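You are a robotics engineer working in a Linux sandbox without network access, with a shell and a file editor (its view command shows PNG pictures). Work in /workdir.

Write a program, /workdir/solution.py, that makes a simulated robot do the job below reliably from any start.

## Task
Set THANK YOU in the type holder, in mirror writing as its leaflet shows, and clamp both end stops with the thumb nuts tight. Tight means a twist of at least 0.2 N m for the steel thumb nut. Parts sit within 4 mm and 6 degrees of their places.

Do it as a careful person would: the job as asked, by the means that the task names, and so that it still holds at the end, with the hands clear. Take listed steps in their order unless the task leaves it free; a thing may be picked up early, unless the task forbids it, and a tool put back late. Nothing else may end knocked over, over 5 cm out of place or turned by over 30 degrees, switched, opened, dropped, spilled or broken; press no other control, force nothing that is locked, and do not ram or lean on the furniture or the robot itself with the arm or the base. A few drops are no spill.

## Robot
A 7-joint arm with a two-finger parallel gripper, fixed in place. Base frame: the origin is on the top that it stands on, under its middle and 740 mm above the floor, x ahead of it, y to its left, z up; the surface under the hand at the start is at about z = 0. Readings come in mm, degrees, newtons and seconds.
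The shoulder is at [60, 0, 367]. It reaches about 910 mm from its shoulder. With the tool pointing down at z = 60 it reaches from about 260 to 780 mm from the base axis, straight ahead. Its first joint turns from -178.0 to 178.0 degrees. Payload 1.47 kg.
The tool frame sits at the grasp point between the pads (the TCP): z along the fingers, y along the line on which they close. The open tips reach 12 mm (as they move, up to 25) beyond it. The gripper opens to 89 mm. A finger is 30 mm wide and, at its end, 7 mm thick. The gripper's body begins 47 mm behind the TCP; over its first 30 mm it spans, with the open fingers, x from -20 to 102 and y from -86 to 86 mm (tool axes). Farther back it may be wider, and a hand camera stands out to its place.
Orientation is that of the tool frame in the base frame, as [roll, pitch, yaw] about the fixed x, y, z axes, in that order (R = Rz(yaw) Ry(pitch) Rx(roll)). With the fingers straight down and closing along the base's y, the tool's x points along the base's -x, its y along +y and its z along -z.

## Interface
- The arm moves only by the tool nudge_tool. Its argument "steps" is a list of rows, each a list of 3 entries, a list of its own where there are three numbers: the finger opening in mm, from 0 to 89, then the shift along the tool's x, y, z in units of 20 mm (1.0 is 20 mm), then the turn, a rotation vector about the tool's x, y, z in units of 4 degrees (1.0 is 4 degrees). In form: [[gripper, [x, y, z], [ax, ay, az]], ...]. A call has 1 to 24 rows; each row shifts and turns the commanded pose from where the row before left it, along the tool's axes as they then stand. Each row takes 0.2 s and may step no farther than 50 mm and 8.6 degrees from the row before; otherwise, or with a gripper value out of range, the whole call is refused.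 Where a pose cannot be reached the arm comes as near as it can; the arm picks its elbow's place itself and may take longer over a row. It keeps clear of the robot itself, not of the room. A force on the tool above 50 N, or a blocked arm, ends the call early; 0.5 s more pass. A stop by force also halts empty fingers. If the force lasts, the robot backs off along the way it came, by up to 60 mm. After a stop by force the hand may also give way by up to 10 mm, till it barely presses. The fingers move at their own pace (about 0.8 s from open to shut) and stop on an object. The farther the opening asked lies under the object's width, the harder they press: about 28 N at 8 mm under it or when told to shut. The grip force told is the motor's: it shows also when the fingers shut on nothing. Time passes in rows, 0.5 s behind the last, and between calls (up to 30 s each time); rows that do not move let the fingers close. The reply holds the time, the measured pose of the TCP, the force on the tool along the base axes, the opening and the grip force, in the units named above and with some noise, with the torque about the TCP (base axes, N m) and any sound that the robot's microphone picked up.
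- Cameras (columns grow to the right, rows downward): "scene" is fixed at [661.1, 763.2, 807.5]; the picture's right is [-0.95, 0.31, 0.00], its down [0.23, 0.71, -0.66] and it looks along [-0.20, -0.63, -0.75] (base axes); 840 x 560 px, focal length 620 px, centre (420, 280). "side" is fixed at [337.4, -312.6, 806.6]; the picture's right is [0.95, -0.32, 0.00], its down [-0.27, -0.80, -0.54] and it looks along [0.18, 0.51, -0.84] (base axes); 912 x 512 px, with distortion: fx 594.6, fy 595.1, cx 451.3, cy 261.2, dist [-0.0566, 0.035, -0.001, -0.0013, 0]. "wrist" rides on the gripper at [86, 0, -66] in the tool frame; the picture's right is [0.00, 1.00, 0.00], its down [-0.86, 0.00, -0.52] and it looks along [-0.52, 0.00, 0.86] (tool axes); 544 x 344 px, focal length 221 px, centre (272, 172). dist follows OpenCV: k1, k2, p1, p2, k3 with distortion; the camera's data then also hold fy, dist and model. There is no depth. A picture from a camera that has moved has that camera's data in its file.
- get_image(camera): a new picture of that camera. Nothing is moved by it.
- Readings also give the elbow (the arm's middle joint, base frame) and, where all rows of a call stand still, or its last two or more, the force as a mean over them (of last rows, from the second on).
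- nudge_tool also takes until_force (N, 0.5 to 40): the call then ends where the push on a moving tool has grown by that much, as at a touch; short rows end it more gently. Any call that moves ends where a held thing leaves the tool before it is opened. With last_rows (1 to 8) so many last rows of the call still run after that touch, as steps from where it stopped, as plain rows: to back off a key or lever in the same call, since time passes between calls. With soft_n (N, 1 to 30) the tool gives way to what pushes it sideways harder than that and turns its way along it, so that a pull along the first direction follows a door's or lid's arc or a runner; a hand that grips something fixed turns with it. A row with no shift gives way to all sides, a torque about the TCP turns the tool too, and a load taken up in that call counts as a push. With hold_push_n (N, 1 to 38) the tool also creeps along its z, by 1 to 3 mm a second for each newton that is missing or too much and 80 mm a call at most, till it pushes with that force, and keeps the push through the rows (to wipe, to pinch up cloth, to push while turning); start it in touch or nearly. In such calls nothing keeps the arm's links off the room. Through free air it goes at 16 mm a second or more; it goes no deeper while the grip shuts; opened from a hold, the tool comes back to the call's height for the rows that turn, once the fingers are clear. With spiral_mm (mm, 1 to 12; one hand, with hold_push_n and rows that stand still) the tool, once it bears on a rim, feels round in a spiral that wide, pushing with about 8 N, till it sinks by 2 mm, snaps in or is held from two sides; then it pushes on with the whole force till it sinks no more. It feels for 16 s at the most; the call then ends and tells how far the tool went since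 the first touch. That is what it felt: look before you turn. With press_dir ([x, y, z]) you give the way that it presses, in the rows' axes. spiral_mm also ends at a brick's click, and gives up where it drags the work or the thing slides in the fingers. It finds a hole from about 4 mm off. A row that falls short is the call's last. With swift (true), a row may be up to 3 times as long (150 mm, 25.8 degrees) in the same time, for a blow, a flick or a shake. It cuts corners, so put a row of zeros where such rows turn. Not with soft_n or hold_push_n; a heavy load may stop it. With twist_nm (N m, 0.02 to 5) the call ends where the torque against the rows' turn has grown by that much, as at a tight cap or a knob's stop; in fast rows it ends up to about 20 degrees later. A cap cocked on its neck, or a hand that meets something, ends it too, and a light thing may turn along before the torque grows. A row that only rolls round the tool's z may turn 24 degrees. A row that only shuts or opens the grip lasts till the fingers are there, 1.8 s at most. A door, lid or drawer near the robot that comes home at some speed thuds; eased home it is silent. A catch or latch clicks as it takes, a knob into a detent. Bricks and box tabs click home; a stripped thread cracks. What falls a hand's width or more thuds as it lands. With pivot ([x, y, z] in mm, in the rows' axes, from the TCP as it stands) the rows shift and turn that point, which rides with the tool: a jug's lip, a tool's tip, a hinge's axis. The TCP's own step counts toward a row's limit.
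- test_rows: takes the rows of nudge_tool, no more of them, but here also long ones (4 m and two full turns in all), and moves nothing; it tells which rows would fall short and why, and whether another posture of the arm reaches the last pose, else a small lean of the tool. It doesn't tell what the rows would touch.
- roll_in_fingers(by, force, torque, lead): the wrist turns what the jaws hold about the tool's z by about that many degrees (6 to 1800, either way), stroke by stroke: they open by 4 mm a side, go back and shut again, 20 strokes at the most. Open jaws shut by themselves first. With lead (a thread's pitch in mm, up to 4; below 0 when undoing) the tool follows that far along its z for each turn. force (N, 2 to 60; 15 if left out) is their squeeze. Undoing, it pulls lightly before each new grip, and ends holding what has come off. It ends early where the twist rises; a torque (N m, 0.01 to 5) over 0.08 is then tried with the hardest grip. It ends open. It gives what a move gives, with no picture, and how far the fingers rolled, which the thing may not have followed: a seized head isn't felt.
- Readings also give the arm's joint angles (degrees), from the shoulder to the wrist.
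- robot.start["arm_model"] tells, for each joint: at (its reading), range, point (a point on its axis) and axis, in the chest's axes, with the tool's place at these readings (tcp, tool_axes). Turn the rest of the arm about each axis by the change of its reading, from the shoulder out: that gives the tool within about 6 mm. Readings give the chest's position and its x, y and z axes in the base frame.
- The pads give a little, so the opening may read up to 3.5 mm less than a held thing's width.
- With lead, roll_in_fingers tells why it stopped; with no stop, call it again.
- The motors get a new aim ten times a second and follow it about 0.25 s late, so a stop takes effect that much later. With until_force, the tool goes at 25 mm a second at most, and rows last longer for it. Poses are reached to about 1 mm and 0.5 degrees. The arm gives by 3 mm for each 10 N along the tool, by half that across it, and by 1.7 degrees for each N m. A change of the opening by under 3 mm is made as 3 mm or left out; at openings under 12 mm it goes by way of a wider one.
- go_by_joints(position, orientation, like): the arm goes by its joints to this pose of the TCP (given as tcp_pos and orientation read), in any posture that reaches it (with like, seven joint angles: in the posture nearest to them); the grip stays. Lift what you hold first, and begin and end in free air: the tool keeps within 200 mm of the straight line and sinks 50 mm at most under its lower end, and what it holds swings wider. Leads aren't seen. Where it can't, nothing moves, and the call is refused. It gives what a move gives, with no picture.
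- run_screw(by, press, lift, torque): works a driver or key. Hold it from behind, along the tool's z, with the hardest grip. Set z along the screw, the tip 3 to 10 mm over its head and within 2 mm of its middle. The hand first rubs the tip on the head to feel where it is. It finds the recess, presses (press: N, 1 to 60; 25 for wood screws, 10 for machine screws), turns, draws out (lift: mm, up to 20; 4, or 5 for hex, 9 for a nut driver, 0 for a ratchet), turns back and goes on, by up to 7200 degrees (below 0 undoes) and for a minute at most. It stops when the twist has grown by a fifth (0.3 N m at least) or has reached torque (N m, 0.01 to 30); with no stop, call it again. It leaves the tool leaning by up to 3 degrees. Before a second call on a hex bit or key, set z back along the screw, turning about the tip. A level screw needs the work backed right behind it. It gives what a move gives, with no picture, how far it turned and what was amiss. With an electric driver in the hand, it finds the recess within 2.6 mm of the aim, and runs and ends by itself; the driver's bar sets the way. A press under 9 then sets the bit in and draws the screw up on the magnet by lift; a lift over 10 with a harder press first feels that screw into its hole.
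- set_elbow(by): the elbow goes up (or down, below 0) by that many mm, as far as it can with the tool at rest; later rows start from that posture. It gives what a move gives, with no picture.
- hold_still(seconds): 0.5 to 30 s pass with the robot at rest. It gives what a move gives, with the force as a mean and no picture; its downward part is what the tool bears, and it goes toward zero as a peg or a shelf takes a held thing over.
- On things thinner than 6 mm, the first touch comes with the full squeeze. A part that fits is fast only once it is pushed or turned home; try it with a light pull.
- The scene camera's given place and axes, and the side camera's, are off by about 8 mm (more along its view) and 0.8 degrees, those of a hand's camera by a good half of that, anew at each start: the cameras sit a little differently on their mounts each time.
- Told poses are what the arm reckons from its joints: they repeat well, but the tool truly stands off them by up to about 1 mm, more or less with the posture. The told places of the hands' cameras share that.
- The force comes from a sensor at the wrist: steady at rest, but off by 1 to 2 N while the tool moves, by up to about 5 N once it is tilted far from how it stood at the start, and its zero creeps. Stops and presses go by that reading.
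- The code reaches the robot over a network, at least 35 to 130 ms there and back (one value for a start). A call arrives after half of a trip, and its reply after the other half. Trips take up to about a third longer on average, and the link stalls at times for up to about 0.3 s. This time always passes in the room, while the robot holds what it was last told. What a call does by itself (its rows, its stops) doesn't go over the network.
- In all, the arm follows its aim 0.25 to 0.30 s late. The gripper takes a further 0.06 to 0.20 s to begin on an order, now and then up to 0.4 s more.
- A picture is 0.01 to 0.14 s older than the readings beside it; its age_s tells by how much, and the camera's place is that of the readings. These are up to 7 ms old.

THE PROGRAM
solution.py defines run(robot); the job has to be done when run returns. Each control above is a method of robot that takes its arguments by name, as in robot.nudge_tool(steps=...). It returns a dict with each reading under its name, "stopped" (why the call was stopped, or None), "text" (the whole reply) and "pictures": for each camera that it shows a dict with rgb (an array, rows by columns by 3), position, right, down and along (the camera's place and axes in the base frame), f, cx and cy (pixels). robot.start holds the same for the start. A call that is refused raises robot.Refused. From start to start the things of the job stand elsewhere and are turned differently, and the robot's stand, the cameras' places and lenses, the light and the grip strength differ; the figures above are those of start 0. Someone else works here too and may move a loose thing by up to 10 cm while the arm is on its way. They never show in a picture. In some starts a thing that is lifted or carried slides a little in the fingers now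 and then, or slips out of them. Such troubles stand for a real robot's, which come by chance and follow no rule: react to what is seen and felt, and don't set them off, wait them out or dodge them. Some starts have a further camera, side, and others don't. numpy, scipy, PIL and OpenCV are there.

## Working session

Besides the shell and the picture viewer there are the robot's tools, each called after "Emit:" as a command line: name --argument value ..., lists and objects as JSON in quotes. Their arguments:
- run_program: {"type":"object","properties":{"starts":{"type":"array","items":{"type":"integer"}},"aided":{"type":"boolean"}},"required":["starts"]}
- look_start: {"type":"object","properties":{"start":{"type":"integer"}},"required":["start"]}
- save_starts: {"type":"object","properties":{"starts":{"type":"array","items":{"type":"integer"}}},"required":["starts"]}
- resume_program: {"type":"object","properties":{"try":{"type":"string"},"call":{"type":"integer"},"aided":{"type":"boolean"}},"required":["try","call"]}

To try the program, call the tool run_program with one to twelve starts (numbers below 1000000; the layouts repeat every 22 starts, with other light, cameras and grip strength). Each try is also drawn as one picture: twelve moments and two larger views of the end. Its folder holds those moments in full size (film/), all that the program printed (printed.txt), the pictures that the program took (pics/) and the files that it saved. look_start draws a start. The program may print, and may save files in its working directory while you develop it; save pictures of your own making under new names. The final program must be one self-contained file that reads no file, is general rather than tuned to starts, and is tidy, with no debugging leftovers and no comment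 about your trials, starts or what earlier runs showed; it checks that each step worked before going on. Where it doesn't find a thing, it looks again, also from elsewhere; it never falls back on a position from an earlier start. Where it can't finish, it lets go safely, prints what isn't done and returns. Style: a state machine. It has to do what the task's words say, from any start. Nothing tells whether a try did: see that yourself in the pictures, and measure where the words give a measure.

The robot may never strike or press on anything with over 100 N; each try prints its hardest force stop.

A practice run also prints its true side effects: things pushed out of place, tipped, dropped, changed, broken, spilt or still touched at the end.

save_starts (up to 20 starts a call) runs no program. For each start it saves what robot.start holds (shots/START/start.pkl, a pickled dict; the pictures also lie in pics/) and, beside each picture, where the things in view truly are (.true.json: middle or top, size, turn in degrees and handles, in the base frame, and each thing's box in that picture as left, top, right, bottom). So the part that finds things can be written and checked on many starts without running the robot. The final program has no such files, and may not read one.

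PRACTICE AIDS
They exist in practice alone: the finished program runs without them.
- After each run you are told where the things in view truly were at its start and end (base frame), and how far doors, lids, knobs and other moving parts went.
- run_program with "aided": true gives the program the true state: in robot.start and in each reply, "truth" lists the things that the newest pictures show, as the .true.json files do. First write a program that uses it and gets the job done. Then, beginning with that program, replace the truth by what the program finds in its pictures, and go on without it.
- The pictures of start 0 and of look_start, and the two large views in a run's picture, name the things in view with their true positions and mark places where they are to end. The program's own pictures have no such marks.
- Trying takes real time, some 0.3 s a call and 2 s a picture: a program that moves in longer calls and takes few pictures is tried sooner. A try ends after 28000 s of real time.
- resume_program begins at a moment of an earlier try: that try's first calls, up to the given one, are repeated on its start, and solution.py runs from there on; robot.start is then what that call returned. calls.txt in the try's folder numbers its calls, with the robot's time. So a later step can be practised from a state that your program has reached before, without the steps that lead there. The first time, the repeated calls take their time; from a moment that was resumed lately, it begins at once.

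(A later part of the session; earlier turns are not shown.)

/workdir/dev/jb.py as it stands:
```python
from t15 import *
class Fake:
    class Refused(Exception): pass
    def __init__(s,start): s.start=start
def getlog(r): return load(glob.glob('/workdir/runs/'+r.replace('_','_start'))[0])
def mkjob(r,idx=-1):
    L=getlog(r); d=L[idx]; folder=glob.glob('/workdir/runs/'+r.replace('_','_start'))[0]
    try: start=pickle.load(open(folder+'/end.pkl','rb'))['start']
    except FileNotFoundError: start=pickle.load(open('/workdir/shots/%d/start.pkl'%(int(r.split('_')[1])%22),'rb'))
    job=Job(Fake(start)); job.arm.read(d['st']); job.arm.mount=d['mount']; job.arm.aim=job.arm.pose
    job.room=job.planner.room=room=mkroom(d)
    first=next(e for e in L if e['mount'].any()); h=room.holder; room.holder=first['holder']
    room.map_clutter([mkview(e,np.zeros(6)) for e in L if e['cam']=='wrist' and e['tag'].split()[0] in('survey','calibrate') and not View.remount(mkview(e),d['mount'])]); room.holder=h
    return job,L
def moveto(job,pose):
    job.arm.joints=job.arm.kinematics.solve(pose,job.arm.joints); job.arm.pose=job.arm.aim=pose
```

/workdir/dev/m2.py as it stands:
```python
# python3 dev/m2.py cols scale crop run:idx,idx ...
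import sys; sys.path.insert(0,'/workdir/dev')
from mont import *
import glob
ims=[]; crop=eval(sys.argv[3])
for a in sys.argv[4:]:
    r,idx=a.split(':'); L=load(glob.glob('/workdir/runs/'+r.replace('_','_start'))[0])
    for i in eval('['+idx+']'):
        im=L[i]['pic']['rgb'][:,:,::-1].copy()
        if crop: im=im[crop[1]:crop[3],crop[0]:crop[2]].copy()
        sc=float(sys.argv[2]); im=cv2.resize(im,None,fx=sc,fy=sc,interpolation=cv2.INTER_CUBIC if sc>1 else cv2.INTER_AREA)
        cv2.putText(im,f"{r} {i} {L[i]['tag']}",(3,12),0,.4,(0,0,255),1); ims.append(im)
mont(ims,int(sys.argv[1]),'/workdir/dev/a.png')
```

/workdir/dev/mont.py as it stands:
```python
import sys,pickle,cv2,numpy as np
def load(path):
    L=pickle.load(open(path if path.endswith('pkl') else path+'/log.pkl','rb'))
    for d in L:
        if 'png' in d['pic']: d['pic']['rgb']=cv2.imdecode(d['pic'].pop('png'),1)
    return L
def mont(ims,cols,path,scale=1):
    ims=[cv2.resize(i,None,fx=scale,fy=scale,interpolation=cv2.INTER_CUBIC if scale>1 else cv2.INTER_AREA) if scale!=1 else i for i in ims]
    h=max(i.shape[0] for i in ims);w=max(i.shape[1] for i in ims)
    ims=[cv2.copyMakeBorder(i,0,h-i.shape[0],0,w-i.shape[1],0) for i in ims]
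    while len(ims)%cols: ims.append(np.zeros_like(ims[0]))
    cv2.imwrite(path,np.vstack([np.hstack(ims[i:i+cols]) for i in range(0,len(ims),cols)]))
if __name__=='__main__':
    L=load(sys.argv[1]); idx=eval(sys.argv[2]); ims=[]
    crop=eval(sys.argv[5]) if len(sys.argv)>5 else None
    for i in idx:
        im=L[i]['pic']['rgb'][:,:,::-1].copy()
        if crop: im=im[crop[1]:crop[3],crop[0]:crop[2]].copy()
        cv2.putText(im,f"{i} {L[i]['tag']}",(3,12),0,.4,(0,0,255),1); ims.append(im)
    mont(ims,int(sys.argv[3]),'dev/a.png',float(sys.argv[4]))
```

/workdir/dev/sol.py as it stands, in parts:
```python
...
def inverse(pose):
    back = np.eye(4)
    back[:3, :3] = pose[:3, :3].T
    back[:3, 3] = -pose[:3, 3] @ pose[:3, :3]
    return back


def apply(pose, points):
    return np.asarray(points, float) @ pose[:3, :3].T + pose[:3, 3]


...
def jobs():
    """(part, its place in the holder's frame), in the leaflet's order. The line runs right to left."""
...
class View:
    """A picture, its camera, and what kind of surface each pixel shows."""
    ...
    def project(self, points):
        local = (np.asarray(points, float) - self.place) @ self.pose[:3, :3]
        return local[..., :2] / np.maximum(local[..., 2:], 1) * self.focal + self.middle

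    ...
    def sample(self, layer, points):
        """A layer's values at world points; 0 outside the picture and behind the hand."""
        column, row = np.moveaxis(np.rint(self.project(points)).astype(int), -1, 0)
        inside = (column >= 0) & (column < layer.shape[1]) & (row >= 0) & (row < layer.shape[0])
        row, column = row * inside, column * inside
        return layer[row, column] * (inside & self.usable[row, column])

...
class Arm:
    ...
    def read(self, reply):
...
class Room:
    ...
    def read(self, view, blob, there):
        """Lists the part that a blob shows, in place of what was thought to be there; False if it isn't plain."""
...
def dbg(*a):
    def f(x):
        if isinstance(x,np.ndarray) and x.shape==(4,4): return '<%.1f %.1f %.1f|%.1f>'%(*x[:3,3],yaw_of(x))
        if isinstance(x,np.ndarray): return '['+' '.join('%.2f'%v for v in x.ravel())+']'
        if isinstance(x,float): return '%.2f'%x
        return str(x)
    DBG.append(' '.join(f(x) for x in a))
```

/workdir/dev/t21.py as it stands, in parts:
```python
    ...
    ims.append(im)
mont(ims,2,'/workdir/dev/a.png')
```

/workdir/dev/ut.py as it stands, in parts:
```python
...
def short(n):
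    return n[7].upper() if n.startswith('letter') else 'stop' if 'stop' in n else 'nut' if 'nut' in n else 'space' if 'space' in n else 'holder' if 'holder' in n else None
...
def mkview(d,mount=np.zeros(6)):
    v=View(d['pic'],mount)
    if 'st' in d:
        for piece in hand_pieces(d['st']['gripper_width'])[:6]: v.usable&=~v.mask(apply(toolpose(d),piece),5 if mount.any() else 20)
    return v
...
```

Emit:
run_program --starts '[59,60,61,62,63,64,65,50,51]' --aided true

```text
start 59: the program ran to its end; ended at 764 s after 508 calls; force stops 0; side effects: none; picture: runs/036_start59/film.png
truly, at the start (base frame, mm): type holder middle [306.0, 88.0, 19.0], turned -60.0 degrees; letter t type middle [519.0, 109.0, 12.0], turned -89.0 degrees; letter h type middle [363.0, -241.0, 12.0], turned -145.0 degrees; letter a type middle [472.0, 208.0, 12.0], turned -116.0 degrees; letter n type middle [204.0, -155.0, 12.0], turned 149.0 degrees; letter k type middle [456.0, 75.0, 12.0], turned -123.0 degrees; brass space middle [101.0, -231.0, 10.0], turned 81.0 degrees; letter y type middle [492.0, 149.0, 12.0], turned -101.0 degrees; letter o type middle [161.0, -52.0, 12.0], turned -8.0 degrees; letter u type middle [734.0, 191.0, 12.0], turned -177.0 degrees; black end stop middle [343.0, 299.0, 8.0], turned -180.0 degrees; black end stop middle [254.0, -193.0, 8.0], turned 9.0 degrees; steel thumb nut middle [505.0, 41.0, 7.0], turned -90.0 degrees; steel thumb nut middle [521.0, -24.0, 7.0], turned -161.0 degrees; letter e type middle [590.0, 209.0, 12.0], turned -132.0 degrees; type leaflet middle [662.0, -139.0, 133.0], turned -137.0 degrees
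truly, at the end (base frame, mm): type holder middle [306.0, 88.0, 19.0], turned -60.0 degrees; letter t type middle [272.0, 147.0, 32.0], turned 120.0 degrees; letter h type middle [280.0, 133.0, 32.0], turned 120.0 degrees; letter a type middle [289.0, 118.0, 32.0], turned 120.0 degrees; letter n type middle [297.0, 103.0, 32.0], turned 120.0 degrees; letter k type middle [306.0, 88.0, 32.0], turned 119.0 degrees; brass space middle [314.0, 74.0, 30.0], turned -60.0 degrees; letter y type middle [321.0, 60.0, 32.0], turned 119.0 degrees; letter o type middle [331.0, 45.0, 32.0], turned -61.0 degrees; letter u type middle [339.0, 29.0, 32.0], turned 119.0 degrees; black end stop middle [255.0, 177.0, 19.0], turned 119.0 degrees; black end stop middle [356.0, 0.0, 19.0], turned -61.0 degrees; steel thumb nut middle [249.0, 188.0, 33.0], turned 82.0 degrees; steel thumb nut middle [362.0, -11.0, 33.0], turned 40.0 degrees; letter v type middle [170.0, -113.0, 12.0], turned -135.0 degrees; letter r type middle [177.0, -205.0, 12.0], turned -135.0 degrees
THANK YOU is set and both end stops are clamped.

start 60: the program ran to its end; ended at 906 s after 614 calls; force stops 0; side effects: none; picture: runs/036_start60/film.png
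truly, at the start (base frame, mm): type holder middle [142.0, 453.0, 19.0], turned -77.0 degrees; letter t type middle [121.0, 632.0, 12.0], turned -17.0 degrees; letter h type middle [247.0, 358.0, 12.0], turned -75.0 degrees; letter a type middle [418.0, 472.0, 12.0], turned -178.0 degrees; letter n type middle [179.0, 201.0, 12.0], turned 135.0 degrees; letter k type middle [272.0, 712.0, 12.0], turned 74.0 degrees; brass space middle [471.0, 91.0, 10.0], turned 44.0 degrees; letter y type middle [382.0, 699.0, 12.0], turned -31.0 degrees; letter o type middle [329.0, 250.0, 12.0], turned -117.0 degrees; letter u type middle [377.0, 475.0, 12.0], turned 118.0 degrees; black end stop middle [330.0, 399.0, 8.0], turned 158.0 degrees; black end stop middle [399.0, 247.0, 8.0], turned 11.0 degrees; steel thumb nut middle [365.0, 598.0, 7.0], turned 175.0 degrees; steel thumb nut middle [315.0, 148.0, 7.0], turned -30.0 degrees; letter v type middle [200.0, 90.0, 12.0], turned -90.0 degrees; letter e type middle [270.0, 615.0, 12.0], turned -87.0 degrees
truly, at the end (base frame, mm): type holder middle [142.0, 453.0, 19.0], turned -77.0 degrees; letter t type middle [127.0, 520.0, 32.0], turned 103.0 degrees; letter h type middle [130.0, 503.0, 32.0], turned 103.0 degrees; letter a type middle [135.0, 486.0, 32.0], turned 103.0 degrees; letter n type middle [139.0, 469.0, 32.0], turned 103.0 degrees; letter k type middle [142.0, 452.0, 32.0], turned 103.0 degrees; brass space middle [146.0, 437.0, 30.0], turned -77.0 degrees; letter y type middle [150.0, 421.0, 32.0], turned 103.0 degrees; letter o type middle [154.0, 404.0, 32.0], turned -77.0 degrees; letter u type middle [157.0, 387.0, 32.0], turned 103.0 degrees; black end stop middle [119.0, 554.0, 19.0], turned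 103.0 degrees; black end stop middle [165.0, 354.0, 19.0], turned -77.0 degrees; steel thumb nut middle [168.0, 341.0, 33.0], turned 117.0 degrees; steel thumb nut middle [116.0, 565.0, 33.0], turned 2.0 degrees; letter e type middle [270.0, 615.0, 12.0], turned -87.0 degrees; letter v type middle [200.0, 90.0, 12.0], turned -90.0 degrees
THANK YOU is set and both end stops are clamped.
0 T has slid in fingers; 0 T has slid in fingers; 1 H slipped out of fingers; 1 H slipped out of fingers; 3 fingers shut on nothing in place; 3 fingers shut on nothing in place

start 61: the program ran to its end; ended at 1039 s after 665 calls; force stops 0; side effects: none; picture: runs/036_start61/film.png
truly, at the start (base frame, mm): type holder middle [266.0, 376.0, 19.0], turned 85.0 degrees; letter t type middle [138.0, 455.0, 12.0], turned -139.0 degrees; letter h type middle [387.0, 94.0, 12.0], turned 46.0 degrees; letter a type middle [305.0, 690.0, 12.0], turned 165.0 degrees; letter n type middle [256.0, 2.0, 12.0], turned -146.0 degrees; letter k type middle [81.0, 418.0, 12.0], turned 24.0 degrees; brass space middle [281.0, 180.0, 10.0], turned -35.0 degrees; letter y type middle [135.0, 586.0, 12.0], turned 68.0 degrees; letter o type middle [239.0, 208.0, 12.0], turned 165.0 degrees; letter u type middle [252.0, 778.0, 12.0], turned 14.0 degrees; black end stop middle [263.0, 578.0, 8.0], turned -13.0 degrees; black end stop middle [313.0, 130.0, 8.0], turned -171.0 degrees; steel thumb nut middle [360.0, 546.0, 7.0], turned 78.0 degrees; steel thumb nut middle [233.0, 144.0, 7.0], turned 133.0 degrees; type leaflet middle [520.0, 419.0, 133.0], turned -88.0 degrees; stamped proof lid middle [540.0, 30.0, 13.0], turned -96.0 degrees
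truly, at the end (base frame, mm): type holder middle [266.0, 376.0, 19.0], turned 85.0 degrees; letter t type middle [175.0, 600.0, 8.0], turned -94.0 degrees; letter h type middle [101.0, 450.0, 12.0], turned 84.0 degrees; letter a type middle [175.0, 524.0, 12.0], turned 113.0 degrees; letter n type middle [150.0, 374.0, 12.0], turned 115.0 degrees; letter k type middle [157.0, 359.0, 12.0], turned 115.0 degrees; brass space middle [75.0, 357.0, 7.0], turned -96.0 degrees; letter y type middle [74.0, 350.0, 23.0], turned 84.0 degrees; letter o type middle [176.0, 449.0, 12.0], turned -65.0 degrees; letter u type middle [350.0, 226.0, 12.0], turned 85.0 degrees; black end stop middle [263.0, 578.0, 8.0], turned -13.0 degrees; black end stop middle [313.0, 130.0, 8.0], turned -171.0 degrees; steel thumb nut middle [360.0, 546.0, 7.0], turned 78.0 degrees; steel thumb nut middle [233.0, 144.0, 7.0], turned 133.0 degrees; letter v type middle [150.0, 140.0, 12.0], turned -90.0 degrees; letter e type middle [220.0, 665.0, 12.0], turned -87.0 degrees
Not done: T, H, A, N, K, space, Y, O, U, stop, stop, nut, nut; the T was not found.
K was not found; 0 fingers met something beside the; 0 space was not found; 0 fingers met something beside the; 0 T was not found; 0 T is no longer where it was seen; 0 fingers met something beside the; 0 T is no longer where it was seen; 0 T was not found; 0 T was not found; GIVE UP T was not found

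start 62: the program ran to its end; ended at 1264 s after 782 calls; force stops 0; side effects: gl rest was pushed out of place; picture: runs/036_start62/film.png
truly, at the start (base frame, mm): type holder middle [143.0, 324.0, 19.0], turned -49.0 degrees; letter t type middle [53.0, 525.0, 12.0], turned 81.0 degrees; letter h type middle [276.0, 29.0, 12.0], turned -120.0 degrees; letter a type middle [-15.0, 617.0, 12.0], turned -51.0 degrees; letter n type middle [299.0, 204.0, 12.0], turned 79.0 degrees; letter k type middle [239.0, 638.0, 12.0], turned -145.0 degrees; brass space middle [336.0, 81.0, 10.0], turned 106.0 degrees; letter y type middle [256.0, 500.0, 12.0], turned 69.0 degrees; letter o type middle [259.0, -32.0, 12.0], turned 90.0 degrees; letter u type middle [326.0, 607.0, 12.0], turned -141.0 degrees; black end stop middle [306.0, 353.0, 8.0], turned -154.0 degrees; black end stop middle [155.0, 109.0, 8.0], turned -135.0 degrees; steel thumb nut middle [382.0, 276.0, 7.0], turned 140.0 degrees; steel thumb nut middle [261.0, 83.0, 7.0], turned -89.0 degrees; type leaflet middle [525.0, 329.0, 133.0], turned -90.0 degrees; letter e type middle [220.0, 565.0, 12.0], turned -87.0 degrees
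truly, at the end (base frame, mm): type holder middle [143.0, 324.0, 19.0], turned -49.0 degrees; letter t type middle [99.0, 376.0, 32.0], turned 130.0 degrees; letter h type middle [109.0, 364.0, 32.0], turned 131.0 degrees; letter a type middle [121.0, 351.0, 32.0], turned 130.0 degrees; letter n type middle [132.0, 338.0, 32.0], turned 130.0 degrees; letter k type middle [143.0, 325.0, 32.0], turned 130.0 degrees; brass space middle [153.0, 313.0, 30.0], turned -49.0 degrees; letter y type middle [163.0, 301.0, 32.0], turned 131.0 degrees; letter o type middle [176.0, 286.0, 32.0], turned 131.0 degrees; letter u type middle [188.0, 272.0, 32.0], turned 130.0 degrees; black end stop middle [76.0, 402.0, 20.0], turned 130.0 degrees; black end stop middle [155.0, 109.0, 8.0], turned -135.0 degrees; steel thumb nut middle [382.0, 276.0, 7.0], turned 140.0 degrees; steel thumb nut middle [261.0, 83.0, 7.0], turned -89.0 degrees; letter e type middle [220.0, 565.0, 12.0], turned -87.0 degrees; type leaflet middle [525.0, 329.0, 133.0], turned -90.0 degrees
Not done: stop, nut, nut; the stop cannot be reached.
eached; 10 stop cannot be reached; 10 stop cannot be reached; 10 stop was not found; 10 stop cannot be reached; 10 stop cannot be reached; 10 stop cannot be reached; 10 stop was not found; 10 stop cannot be reached; 10 stop cannot be reached; 10 stop cannot be reached; GIVE UP stop cannot be reached

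start 63: the program ran to its end; ended at 727 s after 477 calls; force stops 0; side effects: none; picture: runs/036_start63/film.png
truly, at the start (base frame, mm): type holder middle [417.0, 78.0, 19.0], turned -135.0 degrees; letter t type middle [540.0, 33.0, 12.0], turned -114.0 degrees; letter h type middle [159.0, -47.0, 12.0], turned 36.0 degrees; letter a type middle [767.0, 268.0, 12.0], turned 110.0 degrees; letter n type middle [242.0, -236.0, 12.0], turned 179.0 degrees; letter k type middle [690.0, 175.0, 12.0], turned 73.0 degrees; brass space middle [315.0, -58.0, 10.0], turned 134.0 degrees; letter y type middle [599.0, 219.0, 12.0], turned 38.0 degrees; letter o type middle [262.0, -16.0, 12.0], turned 170.0 degrees; letter u type middle [486.0, 301.0, 12.0], turned 63.0 degrees; black end stop middle [466.0, 2.0, 8.0], turned -175.0 degrees; black end stop middle [349.0, -127.0, 8.0], turned -171.0 degrees; steel thumb nut middle [337.0, 158.0, 7.0], turned 133.0 degrees; steel thumb nut middle [288.0, -173.0, 7.0], turned -133.0 degrees; type leaflet middle [682.0, -85.0, 133.0], turned -139.0 degrees; letter e type middle [626.0, 244.0, 12.0], turned -132.0 degrees
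truly, at the end (base frame, mm): type holder middle [417.0, 78.0, 19.0], turned -135.0 degrees; letter t type middle [465.0, 126.0, 32.0], turned 45.0 degrees; letter h type middle [453.0, 114.0, 32.0], turned 45.0 degrees; letter a type middle [441.0, 102.0, 32.0], turned 45.0 degrees; letter n type middle [429.0, 89.0, 32.0], turned -135.0 degrees; letter k type middle [417.0, 77.0, 32.0], turned 45.0 degrees; brass space middle [406.0, 66.0, 30.0], turned -135.0 degrees; letter y type middle [395.0, 55.0, 32.0], turned 45.0 degrees; letter o type middle [382.0, 43.0, 32.0], turned -135.0 degrees; letter u type middle [370.0, 31.0, 32.0], turned 45.0 degrees; black end stop middle [490.0, 150.0, 19.0], turned 45.0 degrees; black end stop middle [345.0, 5.0, 19.0], turned -135.0 degrees; steel thumb nut middle [498.0, 159.0, 33.0], turned -102.0 degrees; steel thumb nut middle [336.0, -3.0, 33.0], turned -160.0 degrees; letter v type middle [205.0, -78.0, 12.0], turned -135.0 degrees; letter e type middle [626.0, 244.0, 12.0], turned -132.0 degrees
THANK YOU is set and both end stops are clamped.

start 64: the program ran to its end; ended at 842 s after 558 calls; force stops 0; side effects: none; picture: runs/036_start64/film.png
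truly, at the start (base frame, mm): type holder middle [133.0, 424.0, 19.0], turned -14.0 degrees; letter t type middle [-20.0, 520.0, 12.0], turned 8.0 degrees; letter h type middle [165.0, 18.0, 12.0], turned -19.0 degrees; letter a type middle [317.0, 647.0, 12.0], turned 38.0 degrees; letter n type middle [288.0, 65.0, 12.0], turned -131.0 degrees; letter k type middle [134.0, 566.0, 12.0], turned 107.0 degrees; brass space middle [360.0, 165.0, 10.0], turned 54.0 degrees; letter y type middle [265.0, 686.0, 12.0], turned -67.0 degrees; letter o type middle [312.0, 288.0, 12.0], turned 164.0 degrees; letter u type middle [312.0, 580.0, 12.0], turned 135.0 degrees; black end stop middle [346.0, 379.0, 8.0], turned 161.0 degrees; black end stop middle [184.0, 174.0, 8.0], turned 109.0 degrees; steel thumb nut middle [354.0, 526.0, 7.0], turned 85.0 degrees; steel thumb nut middle [114.0, 291.0, 7.0], turned -77.0 degrees; letter e type middle [220.0, 615.0, 12.0], turned -87.0 degrees
truly, at the end (base frame, mm): type holder middle [133.0, 424.0, 19.0], turned -15.0 degrees; letter t type middle [67.0, 441.0, 32.0], turned 166.0 degrees; letter h type middle [83.0, 437.0, 32.0], turned 166.0 degrees; letter a type middle [100.0, 432.0, 32.0], turned 166.0 degrees; letter n type middle [116.0, 428.0, 32.0], turned 166.0 degrees; letter k type middle [133.0, 424.0, 32.0], turned 166.0 degrees; brass space middle [148.0, 419.0, 30.0], turned -14.0 degrees; letter y type middle [163.0, 416.0, 32.0], turned 166.0 degrees; letter o type middle [181.0, 412.0, 32.0], turned -14.0 degrees; letter u type middle [197.0, 407.0, 32.0], turned 166.0 degrees; black end stop middle [33.0, 450.0, 19.0], turned 166.0 degrees; black end stop middle [233.0, 398.0, 19.0], turned -15.0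 degrees; steel thumb nut middle [244.0, 395.0, 33.0], turned -92.0 degrees; steel thumb nut middle [22.0, 452.0, 33.0], turned -163.0 degrees; letter e type middle [220.0, 615.0, 12.0], turned -87.0 degrees; letter v type middle [150.0, 90.0, 12.0], turned -90.0 degrees
THANK YOU is set and both end stops are clamped.
1 H has slid in fingers; 2 A slipped out of fingers; 11 nut has slid in fingers

start 65: the program ran to its end; ended at 764 s after 494 calls; force stops 0; side effects: none; picture: runs/036_start65/film.png
truly, at the start (base frame, mm): type holder middle [117.0, 264.0, 19.0], turned -169.0 degrees; letter t type middle [419.0, 578.0, 12.0], turned -4.0 degrees; letter h type middle [362.0, 224.0, 12.0], turned -87.0 degrees; letter a type middle [216.0, 622.0, 12.0], turned 120.0 degrees; letter n type middle [444.0, -56.0, 12.0], turned -75.0 degrees; letter k type middle [360.0, 610.0, 12.0], turned -124.0 degrees; brass space middle [291.0, 65.0, 10.0], turned -180.0 degrees; letter y type middle [163.0, 423.0, 12.0], turned -8.0 degrees; letter o type middle [487.0, 105.0, 12.0], turned 119.0 degrees; letter u type middle [270.0, 368.0, 12.0], turned 146.0 degrees; black end stop middle [288.0, 495.0, 8.0], turned -141.0 degrees; black end stop middle [390.0, 289.0, 8.0], turned -169.0 degrees; steel thumb nut middle [227.0, 499.0, 7.0], turned 161.0 degrees; steel thumb nut middle [325.0, 164.0, 7.0], turned 108.0 degrees; letter e type middle [270.0, 565.0, 12.0], turned -87.0 degrees; letter v type middle [200.0, 40.0, 12.0], turned -90.0 degrees
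truly, at the end (base frame, mm): type holder middle [120.0, 307.0, 19.0], turned -172.0 degrees; letter t type middle [188.0, 317.0, 32.0], turned 8.0 degrees; letter h type middle [171.0, 315.0, 32.0], turned 8.0 degrees; letter a type middle [154.0, 312.0, 32.0], turned 8.0 degrees; letter n type middle [137.0, 310.0, 32.0], turned 8.0 degrees; letter k type middle [120.0, 307.0, 32.0], turned 8.0 degrees; brass space middle [104.0, 305.0, 30.0], turned -172.0 degrees; letter y type middle [88.0, 303.0, 32.0], turned 8.0 degrees; letter o type middle [70.0, 300.0, 32.0], turned 8.0 degrees; letter u type middle [53.0, 297.0, 32.0], turned 8.0 degrees; black end stop middle [222.0, 322.0, 19.0], turned 8.0 degrees; black end stop middle [19.0, 292.0, 19.0], turned -172.0 degrees; steel thumb nut middle [234.0, 324.0, 33.0], turned 8.0 degrees; steel thumb nut middle [7.0, 291.0, 33.0], turned 137.0 degrees; letter e type middle [270.0, 565.0, 12.0], turned -87.0 degrees; letter v type middle [200.0, 40.0, 12.0], turned -90.0 degrees
THANK YOU is set and both end stops are clamped.
0 holder stands in way of ; 0 holder stands in way of

start 50: the program ran to its end; ended at 1039 s after 710 calls; force stops 0; side effects: none; picture: runs/036_start50/film.png
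truly, at the start (base frame, mm): type holder middle [88.0, 366.0, 19.0], turned -6.0 degrees; letter t type middle [133.0, 495.0, 12.0], turned 78.0 degrees; letter h type middle [389.0, 132.0, 12.0], turned -27.0 degrees; letter a type middle [195.0, 475.0, 12.0], turned 45.0 degrees; letter n type middle [224.0, 171.0, 12.0], turned 114.0 degrees; letter k type middle [215.0, 724.0, 12.0], turned -132.0 degrees; brass space middle [137.0, 224.0, 10.0], turned 123.0 degrees; letter y type middle [347.0, 494.0, 12.0], turned 65.0 degrees; letter o type middle [298.0, 379.0, 12.0], turned -35.0 degrees; letter u type middle [26.0, 665.0, 12.0], turned 110.0 degrees; black end stop middle [276.0, 589.0, 8.0], turned -103.0 degrees; black end stop middle [334.0, 285.0, 8.0], turned 145.0 degrees; steel thumb nut middle [102.0, 636.0, 7.0], turned -122.0 degrees; steel thumb nut middle [243.0, 225.0, 7.0], turned 112.0 degrees; letter e type middle [220.0, 665.0, 12.0], turned -87.0 degrees
truly, at the end (base frame, mm): type holder middle [88.0, 365.0, 19.0], turned -6.0 degrees; letter t type middle [21.0, 373.0, 32.0], turned 174.0 degrees; letter h type middle [37.0, 371.0, 32.0], turned 174.0 degrees; letter a type middle [54.0, 369.0, 32.0], turned 174.0 degrees; letter n type middle [71.0, 368.0, 32.0], turned -6.0 degrees; letter k type middle [88.0, 366.0, 32.0], turned 174.0 degrees; brass space middle [104.0, 363.0, 30.0], turned 174.0 degrees; letter y type middle [119.0, 362.0, 32.0], turned 174.0 degrees; letter o type middle [137.0, 360.0, 32.0], turned 174.0 degrees; letter u type middle [154.0, 358.0, 32.0], turned 174.0 degrees; black end stop middle [190.0, 354.0, 19.0], turned -6.0 degrees; black end stop middle [-14.0, 377.0, 19.0], turned 174.0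 degrees; steel thumb nut middle [202.0, 353.0, 33.0], turned 41.0 degrees; steel thumb nut middle [-26.0, 378.0, 33.0], turned 126.0 degrees; letter v type middle [150.0, 140.0, 12.0], turned -90.0 degrees; letter r type middle [220.0, 80.0, 12.0], turned -90.0 degrees
THANK YOU is set and both end stops are clamped.
0 T slipped out of fingers; 0 fingers shut on nothing in place; 1 H slipped out of fingers; 1 H slipped out of fingers; 1 H slipped out of fingers; 7 O slipped out of fingers

start 51: the program ran to its end; ended at 958 s after 631 calls; force stops 0; side effects: none; picture: runs/036_start51/film.png
truly, at the start (base frame, mm): type holder middle [108.0, 438.0, 19.0], turned -80.0 degrees; letter t type middle [354.0, 493.0, 12.0], turned 135.0 degrees; letter h type middle [376.0, 3.0, 12.0], turned -12.0 degrees; letter a type middle [412.0, 149.0, 12.0], turned -45.0 degrees; letter n type middle [286.0, 4.0, 12.0], turned -168.0 degrees; letter k type middle [454.0, 571.0, 12.0], turned 82.0 degrees; brass space middle [253.0, 234.0, 10.0], turned 121.0 degrees; letter y type middle [272.0, 702.0, 12.0], turned 108.0 degrees; letter o type middle [358.0, 73.0, 12.0], turned 167.0 degrees; letter u type middle [258.0, 315.0, 12.0], turned 35.0 degrees; black end stop middle [371.0, 309.0, 8.0], turned 170.0 degrees; black end stop middle [300.0, 68.0, 8.0], turned 78.0 degrees; steel thumb nut middle [309.0, 389.0, 7.0], turned 111.0 degrees; steel thumb nut middle [404.0, -122.0, 7.0], turned 180.0 degrees
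truly, at the end (base frame, mm): type holder middle [108.0, 438.0, 19.0], turned -80.0 degrees; letter t type middle [96.0, 505.0, 32.0], turned 100.0 degrees; letter h type middle [99.0, 489.0, 32.0], turned 100.0 degrees; letter a type middle [102.0, 472.0, 32.0], turned 100.0 degrees; letter n type middle [105.0, 455.0, 32.0], turned 100.0 degrees; letter k type middle [108.0, 438.0, 32.0], turned 100.0 degrees; brass space middle [111.0, 422.0, 30.0], turned 100.0 degrees; letter y type middle [113.0, 407.0, 32.0], turned 100.0 degrees; letter o type middle [117.0, 389.0, 32.0], turned -80.0 degrees; letter u type middle [120.0, 372.0, 32.0], turned 100.0 degrees; black end stop middle [90.0, 539.0, 19.0], turned 100.0 degrees; black end stop middle [126.0, 336.0, 19.0], turned -80.0 degrees; steel thumb nut middle [88.0, 551.0, 33.0], turned -100.0 degrees; steel thumb nut middle [128.0, 325.0, 33.0], turned -177.0 degrees; letter e type middle [270.0, 515.0, 12.0], turned -87.0 degrees
THANK YOU is set and both end stops are clamped.
2 A slipped out of fingers; 4 K slipped out of fingers; 5 space has slid in fingers; 5 space slipped out of fingers; 6 Y slipped out of fingers
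```

```bash
cd /workdir; grep -E -A0 "^!|calibrated|  review|holder a|  holder [<N]" runs/036_start61/dbg.txt | cut -c1-130 | head -40; grep -n -B8 -m1 "  review" runs/036_start61/dbg.txt | cut -c1-120
```

```text
  holder <265.0 375.0 0.0|85.5> 0.95 5
--
  calibrated [1.97 -4.83 3.77 -0.41 0.04 0.21] <266.2 375.6 0.0|85.1> 0.24 4
--
  holder <0.8 -0.6 0.0|0.0>
--
  holder <0.1 -0.1 0.0|0.0>
--
! 2 the A lies awkwardly
--
! examined A <175.1 525.4 11.5|165.0> [0.00 0.00 1.00] 0.27 3
--
  holder <0.0 0.3 0.0|-0.0>
--
! 3 the N lies awkwardly
--
! examined N <350.0 0.2 11.5|65.7> [0.00 0.00 1.00] 0.32 3
--
! 3 the N slipped out of the fingers
--
! examined N <423.3 1.8 10.5|-22.9> [-0.00 1.00 -0.00] 0.26 3
--
  review 2 [True, True, True]
--
! 3 the N lies awkwardly
--
! examined N <500.9 -174.8 11.5|-111.4> [-0.00 0.00 1.00] 0.30 3
--
! 3 the N has slid in the fingers
--
! examined N <175.9 424.4 11.5|-94.0> [0.00 0.00 1.00] 0.30 3
--
  holder <-0.0 0.2 0.0|-0.0>
--
  holder <-0.0 -0.1 0.0|0.0>
--
  holder <-0.0 0.2 0.0|-0.0>
--
  holder <0.0 0.0 0.0|0.0>
--
168-  stray [439.48 37.28 50.00] 0.77
169-! examined N <423.3 1.8 10.5|-22.9> [-0.00 1.00 -0.00] 0.26 3
170-inspect N <417.4 13.3 90.4|-54.2>
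171-  things nut[361, 546] stop[264, 578] E[220, 665] Y[135, 586] K[81, 417] nut[234, 143] space[282, 180] V[150, 139] O
172-choose N <417.4 13.3 90.4|-54.2>
173-review N <417.4 13.3 90.4|-54.2>
174-  pic 44 call 148
175-  pic 45 call 150
176:  review 2 [True, True, True]
```

```bash
cd /workdir; grep -n -E "^!|calibrated|  review|holder a|stopped go|SOUND|REFUSED" runs/036_start62/dbg.txt | cut -c1-150 | head -50; cat runs/036_start62/printed.txt | tail -3 | cut -c1-300; ls runs/036_start62
```

```text
15:  calibrated [6.01 -4.14 3.02 -0.25 0.10 -0.25] <143.2 324.4 0.0|130.7> 0.24 4
181:! 7 the O slipped out of the fingers
193:! examined O <251.9 -27.2 11.5|-78.8> [-0.00 -0.00 1.00] 0.24 3
200:  review 2 [True, True, True, True, True, True, True]
206:! 7 the O lies awkwardly
217:! examined O <375.0 -25.0 11.5|131.6> [-0.00 -0.00 1.00] 0.22 3
258:  review 2 [True, True, True, True, True, True, True, True, True]
289:! examined stop None 0 inf 0
294:! examined stop <-140.5 515.8 42.5|-90.4> [-0.02 -0.77 0.64] 0.40 3
299:! examined stop <-146.9 559.2 40.1|90.1> [-0.01 0.86 0.50] 0.43 3
301:! 10 the stop was not found
318:! examined stop <626.8 697.5 48.0|-74.7> [-0.40 -0.84 0.38] 0.48 1
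323:! 10 the stop cannot be reached
334:! examined stop <631.2 -101.9 24.8|88.8> [-0.07 -0.41 0.91] 0.57 1
339:! 10 the stop cannot be reached
355:! examined stop <-150.0 518.5 31.9|-90.4> [-0.02 -0.78 0.63] 0.54 3
359:! examined stop <650.8 -69.1 33.9|92.3> [0.22 0.07 0.97] 0.62 2
364:! 10 the stop cannot be reached
373:! examined stop <543.3 94.8 64.1|178.9> [-0.08 -0.74 0.67] 0.41 2
377:! examined stop <592.5 125.7 13.9|-3.8> [0.26 0.20 0.94] 0.37 2
379:! 10 the stop was not found
399:! examined stop <131.0 173.2 18.2|89.7> [-0.02 0.59 0.81] 0.55 2
402:! examined stop <-151.1 -441.7 37.7|-85.0> [0.38 -0.81 0.45] 0.26 1
404:  REFUSED go_by_joints it found no way there; nothing moved
405:  REFUSED go_by_joints it found no way there; nothing moved
406:  REFUSED go_by_joints it found no way there; nothing moved
410:! examined stop <-100.1 -392.1 55.5|-91.2> [-0.02 0.43 0.90] 0.37 3
412:! 10 the stop was not found
430:! examined stop <642.2 -59.5 20.5|-88.5> [-0.10 -0.63 0.77] 0.55 2
435:! 10 the stop cannot be reached
445:! examined stop <539.6 110.2 23.6|-179.6> [0.01 0.82 0.57] 0.55 3
448:! examined stop <582.9 113.5 55.7|-3.5> [0.26 -0.03 0.97] 0.24 1
450:! 10 the stop was not found
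469:! examined stop <123.7 176.0 3.0|93.8> [-0.07 0.53 0.84] 0.52 1
474:! examined stop <-130.9 -413.7 32.7|12.7> [0.57 -0.17 0.80] 0.67 3
479:! examined stop <159.8 131.8 15.1|99.2> [0.70 -0.07 0.71] 0.64 3
481:! 10 the stop was not found
500:! examined stop <-142.7 515.2 40.6|90.2> [-0.01 0.54 0.84] 0.45 3
504:! examined stop <646.9 -64.8 38.2|-88.8> [-0.09 -1.00 0.02] 0.52 2
509:! 10 the stop cannot be reached
524:! examined stop <599.3 -395.7 122.9|-90.6> [0.20 0.26 0.95] 0.48 2
527:! examined stop <647.8 710.6 15.8|-88.9> [0.00 -0.95 0.31] 0.40 1
532:! 10 the stop cannot be reached
544:! examined stop <631.2 -87.2 26.0|-91.6> [0.04 0.47 0.88] 0.57 3
549:! 10 the stop cannot be reached
565:! examined stop <-155.8 528.1 26.6|-89.9> [-0.02 -0.96 0.27] 0.46 3
568:! examined stop <647.4 -51.8 10.5|90.6> [0.00 -1.00 0.00] 0.67 1
573:! 10 the stop cannot be reached
580:! examined stop <592.0 126.6 25.9|-2.3> [0.24 -0.33 0.91] 0.37 1
582:! 10 the stop was not found
Not done: stop, nut, nut; the stop cannot be reached.
eached; 10 stop cannot be reached; 10 stop cannot be reached; 10 stop was not found; 10 stop cannot be reached; 10 stop cannot be reached; 10 stop cannot be reached; 10 stop was not found; 10 stop cannot be reached; 10 stop cannot be reached; 10 stop cannot be reached; GIVE UP stop cannot be reached
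calls.txt
dbg.txt
end.pkl
film
film.png
log.pkl
pics
printed.txt
solution.py
```

View /workdir/runs/036_start62/film.png

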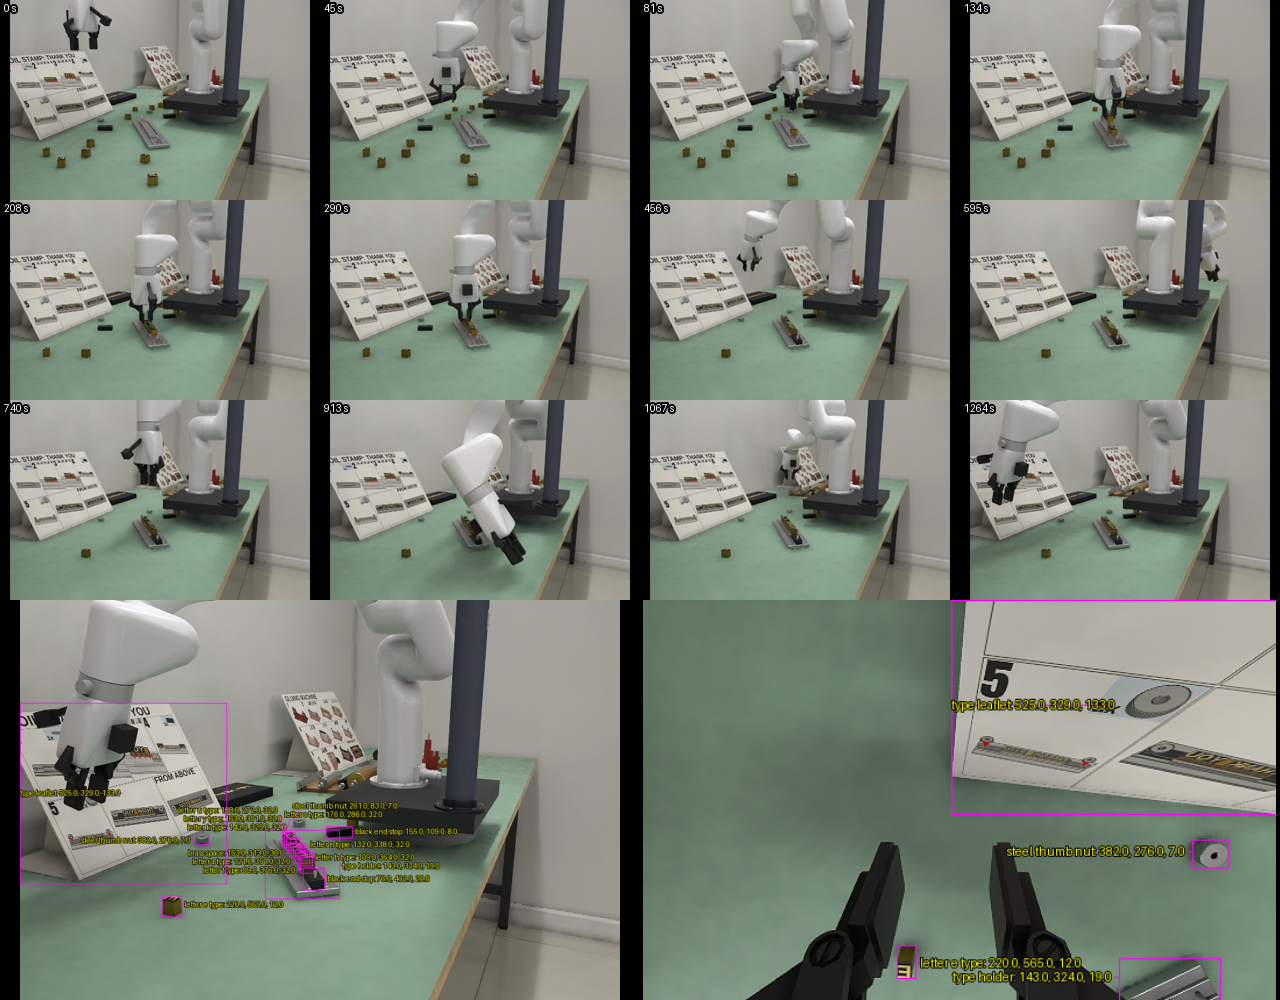

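```bash
cd /workdir; grep -m1 "  things" runs/036_start62/dbg.txt; sed -n 16,60p runs/036_start62/dbg.txt | grep -E "look at" | cut -c1-60 | paste -sd' '; cd dev; cat > t31.py <<'E'
from jb import *
r=sys.argv[1]; pt=np.array(eval(sys.argv[2]),float); L=getlog(r); ims=[]; m=L[-1]['mount']
for i,d in enumerate(L[:int(sys.argv[3])]):
    v=mkview(d,m) if d['cam']=='wrist' else View(d['pic'])
    if v.sample(v.usable,pt) and (pt-v.place)@v.pose[:3,2]>0:
        x,y=v.project(pt).astype(int); im=cv2.copyMakeBorder(d['pic']['rgb'][:,:,::-1],50,50,50,50,0)[y:y+100,x:x+100]
        im=cv2.resize(im,None,fx=2,fy=2,interpolation=cv2.INTER_CUBIC); cv2.circle(im,(100,100),2,(0,0,255),-1); cv2.putText(im,f"{i} {d['tag']}",(3,12),0,.4,(0,0,255),1); ims.append(im)
mont(ims[:24],8,'/workdir/dev/a.png')
E
python3 t31.py 036_62 "(155,109,8)" 90
```

```text
  things stop[307, 352] Y[256, 500] K[239, 640] E[220, 566] U[327, 607] T[53, 525] A[-15, 617] N[300, 204] nut[382, 276] H[276, 29] space[337, 81] nut[262, 83] R[220, -20] O[259, -32]
  look at <307.2 352.6 10.0|0.0> 1   look at <255.3 502.2 10.0|0.0> 1   look at <327.0 610.0 10.0|0.0> 1   look at <52.2 526.6 10.0|0.0> 1   look at <301.0 202.1 10.0|0.0> 1   look at <263.0 81.7 10.0|0.0> 1   look at <220.5 -23.1 10.0|0.0> 1
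```

View /workdir/dev/a.png

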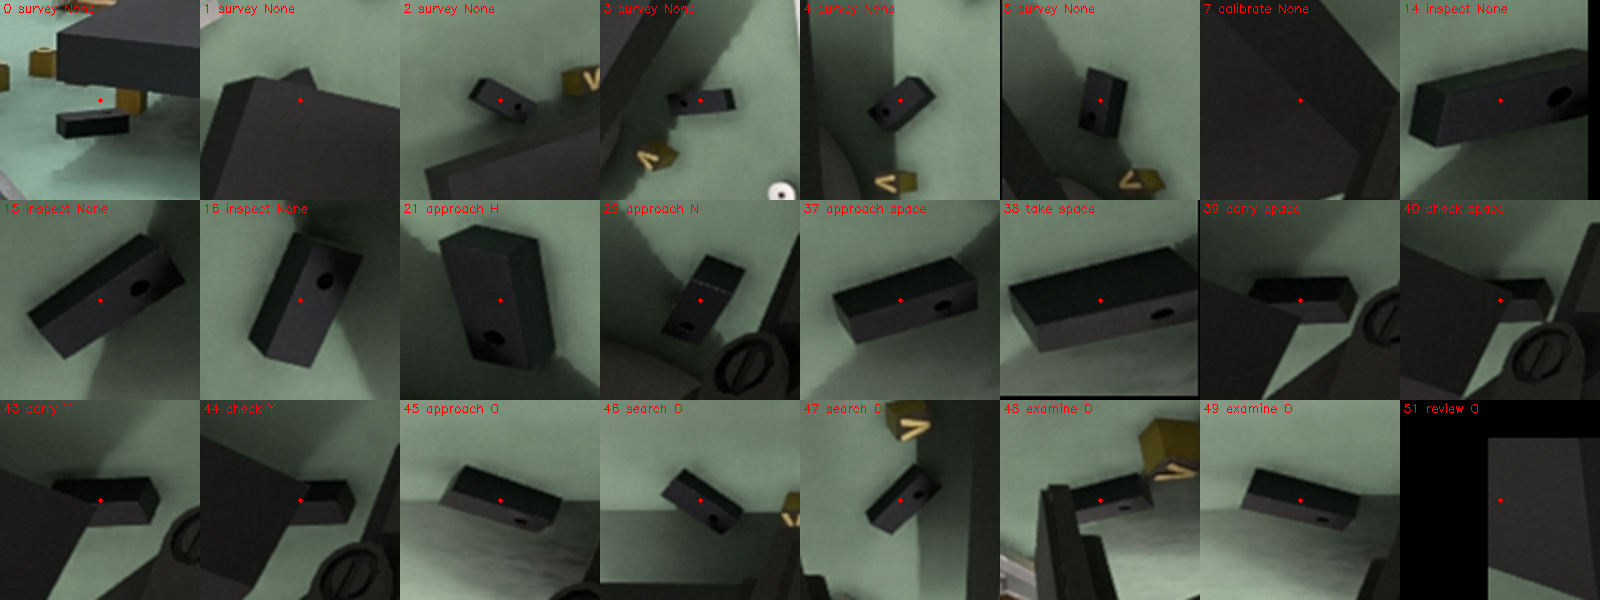

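```bash
cd /workdir; grep -n -E "^!|  review" runs/036_start61/dbg.txt | cut -c1-130 | sed -n 10,22p
```

```text
207:! 3 the N has slid in the fingers
218:! examined N <175.9 424.4 11.5|-94.0> [0.00 0.00 1.00] 0.30 3
311:! 8 the U lies awkwardly
322:! examined U <174.4 600.7 11.5|13.9> [-0.00 0.00 1.00] 0.28 3
352:  review 8 [False, False, False, True, True, True, True, True, True]
353:! 0 the T has left its place
359:! 0 the U lies awkwardly
370:! examined U <350.4 226.0 11.5|84.9> [-0.00 -0.00 1.00] 0.27 3
378:! 0 the O lies awkwardly
389:! examined O <175.9 449.1 11.5|-65.4> [-0.00 0.00 1.00] 0.29 3
399:! 0 the Y slipped out of the fingers
410:! examined Y <274.5 469.2 18.9|26.0> [-1.00 -0.02 0.01] 0.44 3
415:! 0 the K cannot be reached
```

```bash
cd /workdir; sed -n 340,352p runs/036_start61/dbg.txt | grep pic | paste -sd' '; cd dev; cat > t32.py <<'E'
from jb import *
L=getlog('036_62'); m=L[-1]['mount']; ims=[]
for i in (3,4,5,15):
    v=mkview(L[i],m); x,y=v.project((155,109,8)).astype(int)
    im=v.rgb.clip(0,255).astype(np.uint8)[:,:,::-1]; o=im.copy(); o[v.table]=(0,160,0); o[v.black]=(0,0,0); o[v.grey]=(200,200,200); o[v.brass]=(0,200,255)
    c=lambda a: cv2.resize(cv2.copyMakeBorder(a,60,60,60,60,0)[y:y+120,x:x+120],None,fx=3,fy=3,interpolation=0)
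    ims+=[c(cv2.convertScaleAbs(im,alpha=2)),c(o)]
    print(i,[v.sample(cv2.blur(v.rgb[...,k],(3,3)),np.array([(155,109,15),(125,100,0),(130,130,0),(125,60,0),(110,100,0)])).round() for k in range(3)])
mont(ims,4,'/workdir/dev/a.png')
E
python3 t32.py; cp a.png b.png; cd ..; python3 - <<'E'
import re
t=open('/workdir/runs/036_start61/dbg.txt').read().split('\n')[338:352]
print(t)
E
```

```text
  pic 83 call 316   pic 84 call 318   pic 85 call 320   pic 86 call 322   pic 87 call 324   pic 88 call 326   pic 89 call 328   pic 90 call 330   pic 91 call 332
3 [array([36., 30., 47., 32., 36.], dtype=float32), array([38., 37., 58., 40., 44.], dtype=float32), array([41., 30., 48., 32., 36.], dtype=float32)]
4 [array([36.,  9., 45., 32., 35.], dtype=float32), array([38., 11., 55., 39., 44.], dtype=float32), array([41., 10., 46., 31., 35.], dtype=float32)]
5 [array([28.,  7., 45., 30., 35.], dtype=float32), array([29.,  8., 55., 37., 43.], dtype=float32), array([32.,  7., 45., 29., 34.], dtype=float32)]
15 [array([36.,  7., 46., 30., 38.], dtype=float32), array([37.,  7., 57., 38., 46.], dtype=float32), array([40.,  7., 47., 29., 37.], dtype=float32)]
['  slid [-0.36 -0.18 -0.07] [-0.10 -0.30 0.00]', 'check U <259.9 301.3 106.4|85.2>', '  pic 83 call 316', 'choose U <259.9 301.3 106.4|85.2>', 'review U <259.9 301.3 106.4|85.2>', '  pic 84 call 318', '  pic 85 call 320', '  pic 86 call 322', '  pic 87 call 324', '  pic 88 call 326', '  pic 89 call 328', '  pic 90 call 330', '  pic 91 call 332', '  review 8 [False, False, False, True, True, True, True, True, True]']
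```

View /workdir/dev/b.png

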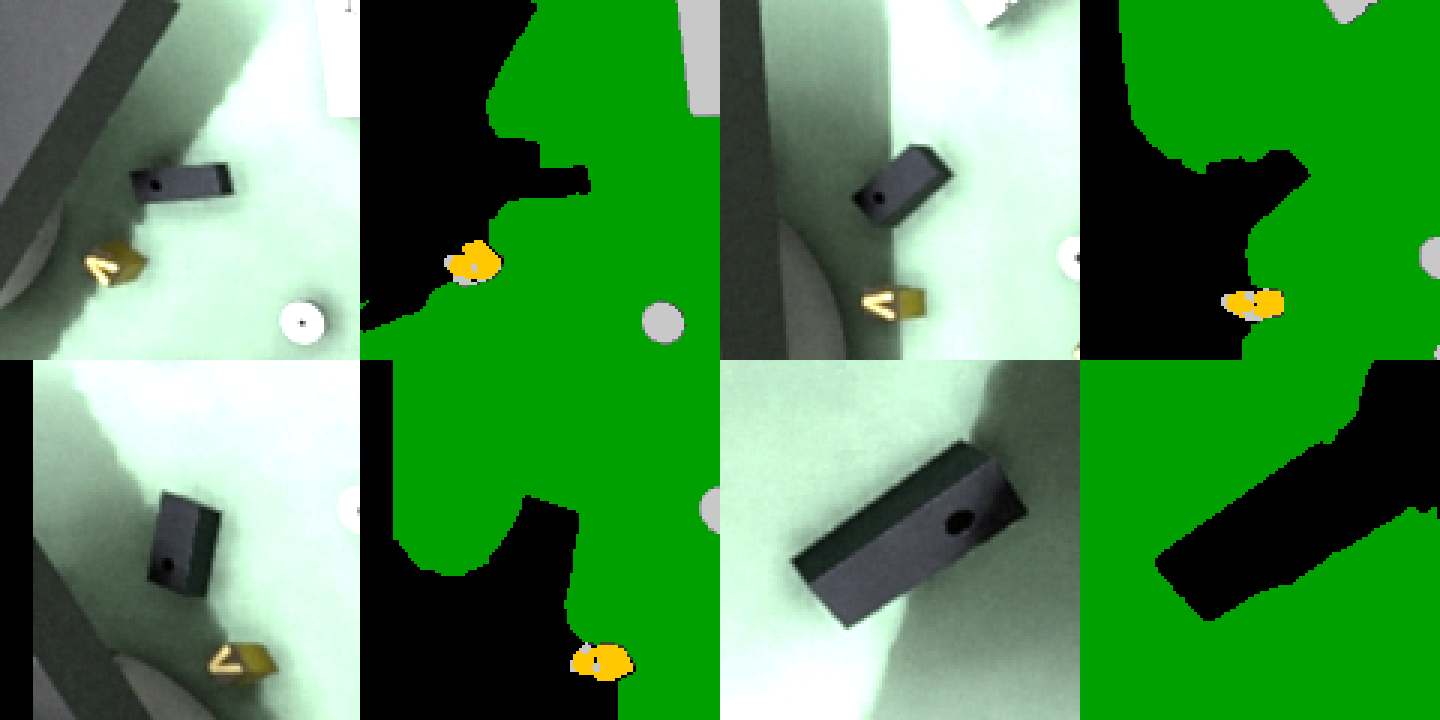

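```bash
cd /workdir; python3 dev/m2.py 3 1 None 036_61:83,84,85,86,87,88; cd dev; python3 - <<'E'
from jb import *
L=getlog('036_61'); J=list(jobs())
for i,d in enumerate(L[:92]):
    if d['tag'].split()[0] in('check','review') and d['truth']:
        o=[]
        for name,place in J[:d['built']+1]:
            ts=[t for t in d['truth'] if short(t['name'])==name]
            if ts: o.append(f"{name}{apply(inverse(d['holder']@place),ts[0]['centre'])[[0,2]].round(0)}")
        print(i,d['tag'],*o[:5])
E
```

```text
20 check T T[1. 0.]
24 check H T[0. 0.] H[-0.  0.]
32 check A T[0. 0.] H[1. 0.] A[1. 0.]
44 review N T[0. 0.] H[1. 0.] A[1. 0.] N[-377.  -20.]
45 review N T[0. 0.] H[1. 0.] A[1. 0.] N[-377.  -20.]
59 check N T[ 26. -12.] H[7. 0.] A[8. 0.] N[1. 0.]
63 check K T[ 26. -12.] H[7. 0.] A[8. 0.] N[1. 0.] K[1. 0.]
67 check space T[ 26. -12.] H[7. 0.] A[8. 0.] N[1. 0.] K[1. 0.]
71 check Y T[ 26. -12.] H[7. 0.] A[8. 0.] N[1. 0.] K[1. 0.]
75 check O T[ 26. -12.] H[7. 0.] A[8. 0.] N[1. 0.] K[1. 0.]
83 check U T[ 26. -12.] H[7. 0.] A[8. 0.] N[1. 0.] K[1. 0.]
84 review U T[ 26. -12.] H[7. 0.] A[8. 0.] N[1. 0.] K[1. 0.]
85 review U T[ 26. -12.] H[7. 0.] A[8. 0.] N[1. 0.] K[1. 0.]
86 review U T[ 26. -12.] H[7. 0.] A[8. 0.] N[1. 0.] K[1. 0.]
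87 review U T[ 26. -12.] H[7. 0.] A[8. 0.] N[1. 0.] K[1. 0.]
88 review U T[ 26. -12.] H[7. 0.] A[8. 0.] N[1. 0.] K[1. 0.]
89 review U T[ 26. -12.] H[7. 0.] A[8. 0.] N[1. 0.] K[1. 0.]
90 review U T[ 26. -12.] H[7. 0.] A[8. 0.] N[1. 0.] K[1. 0.]
91 review U T[ 26. -12.] H[7. 0.] A[8. 0.] N[1. 0.] K[1. 0.]
```

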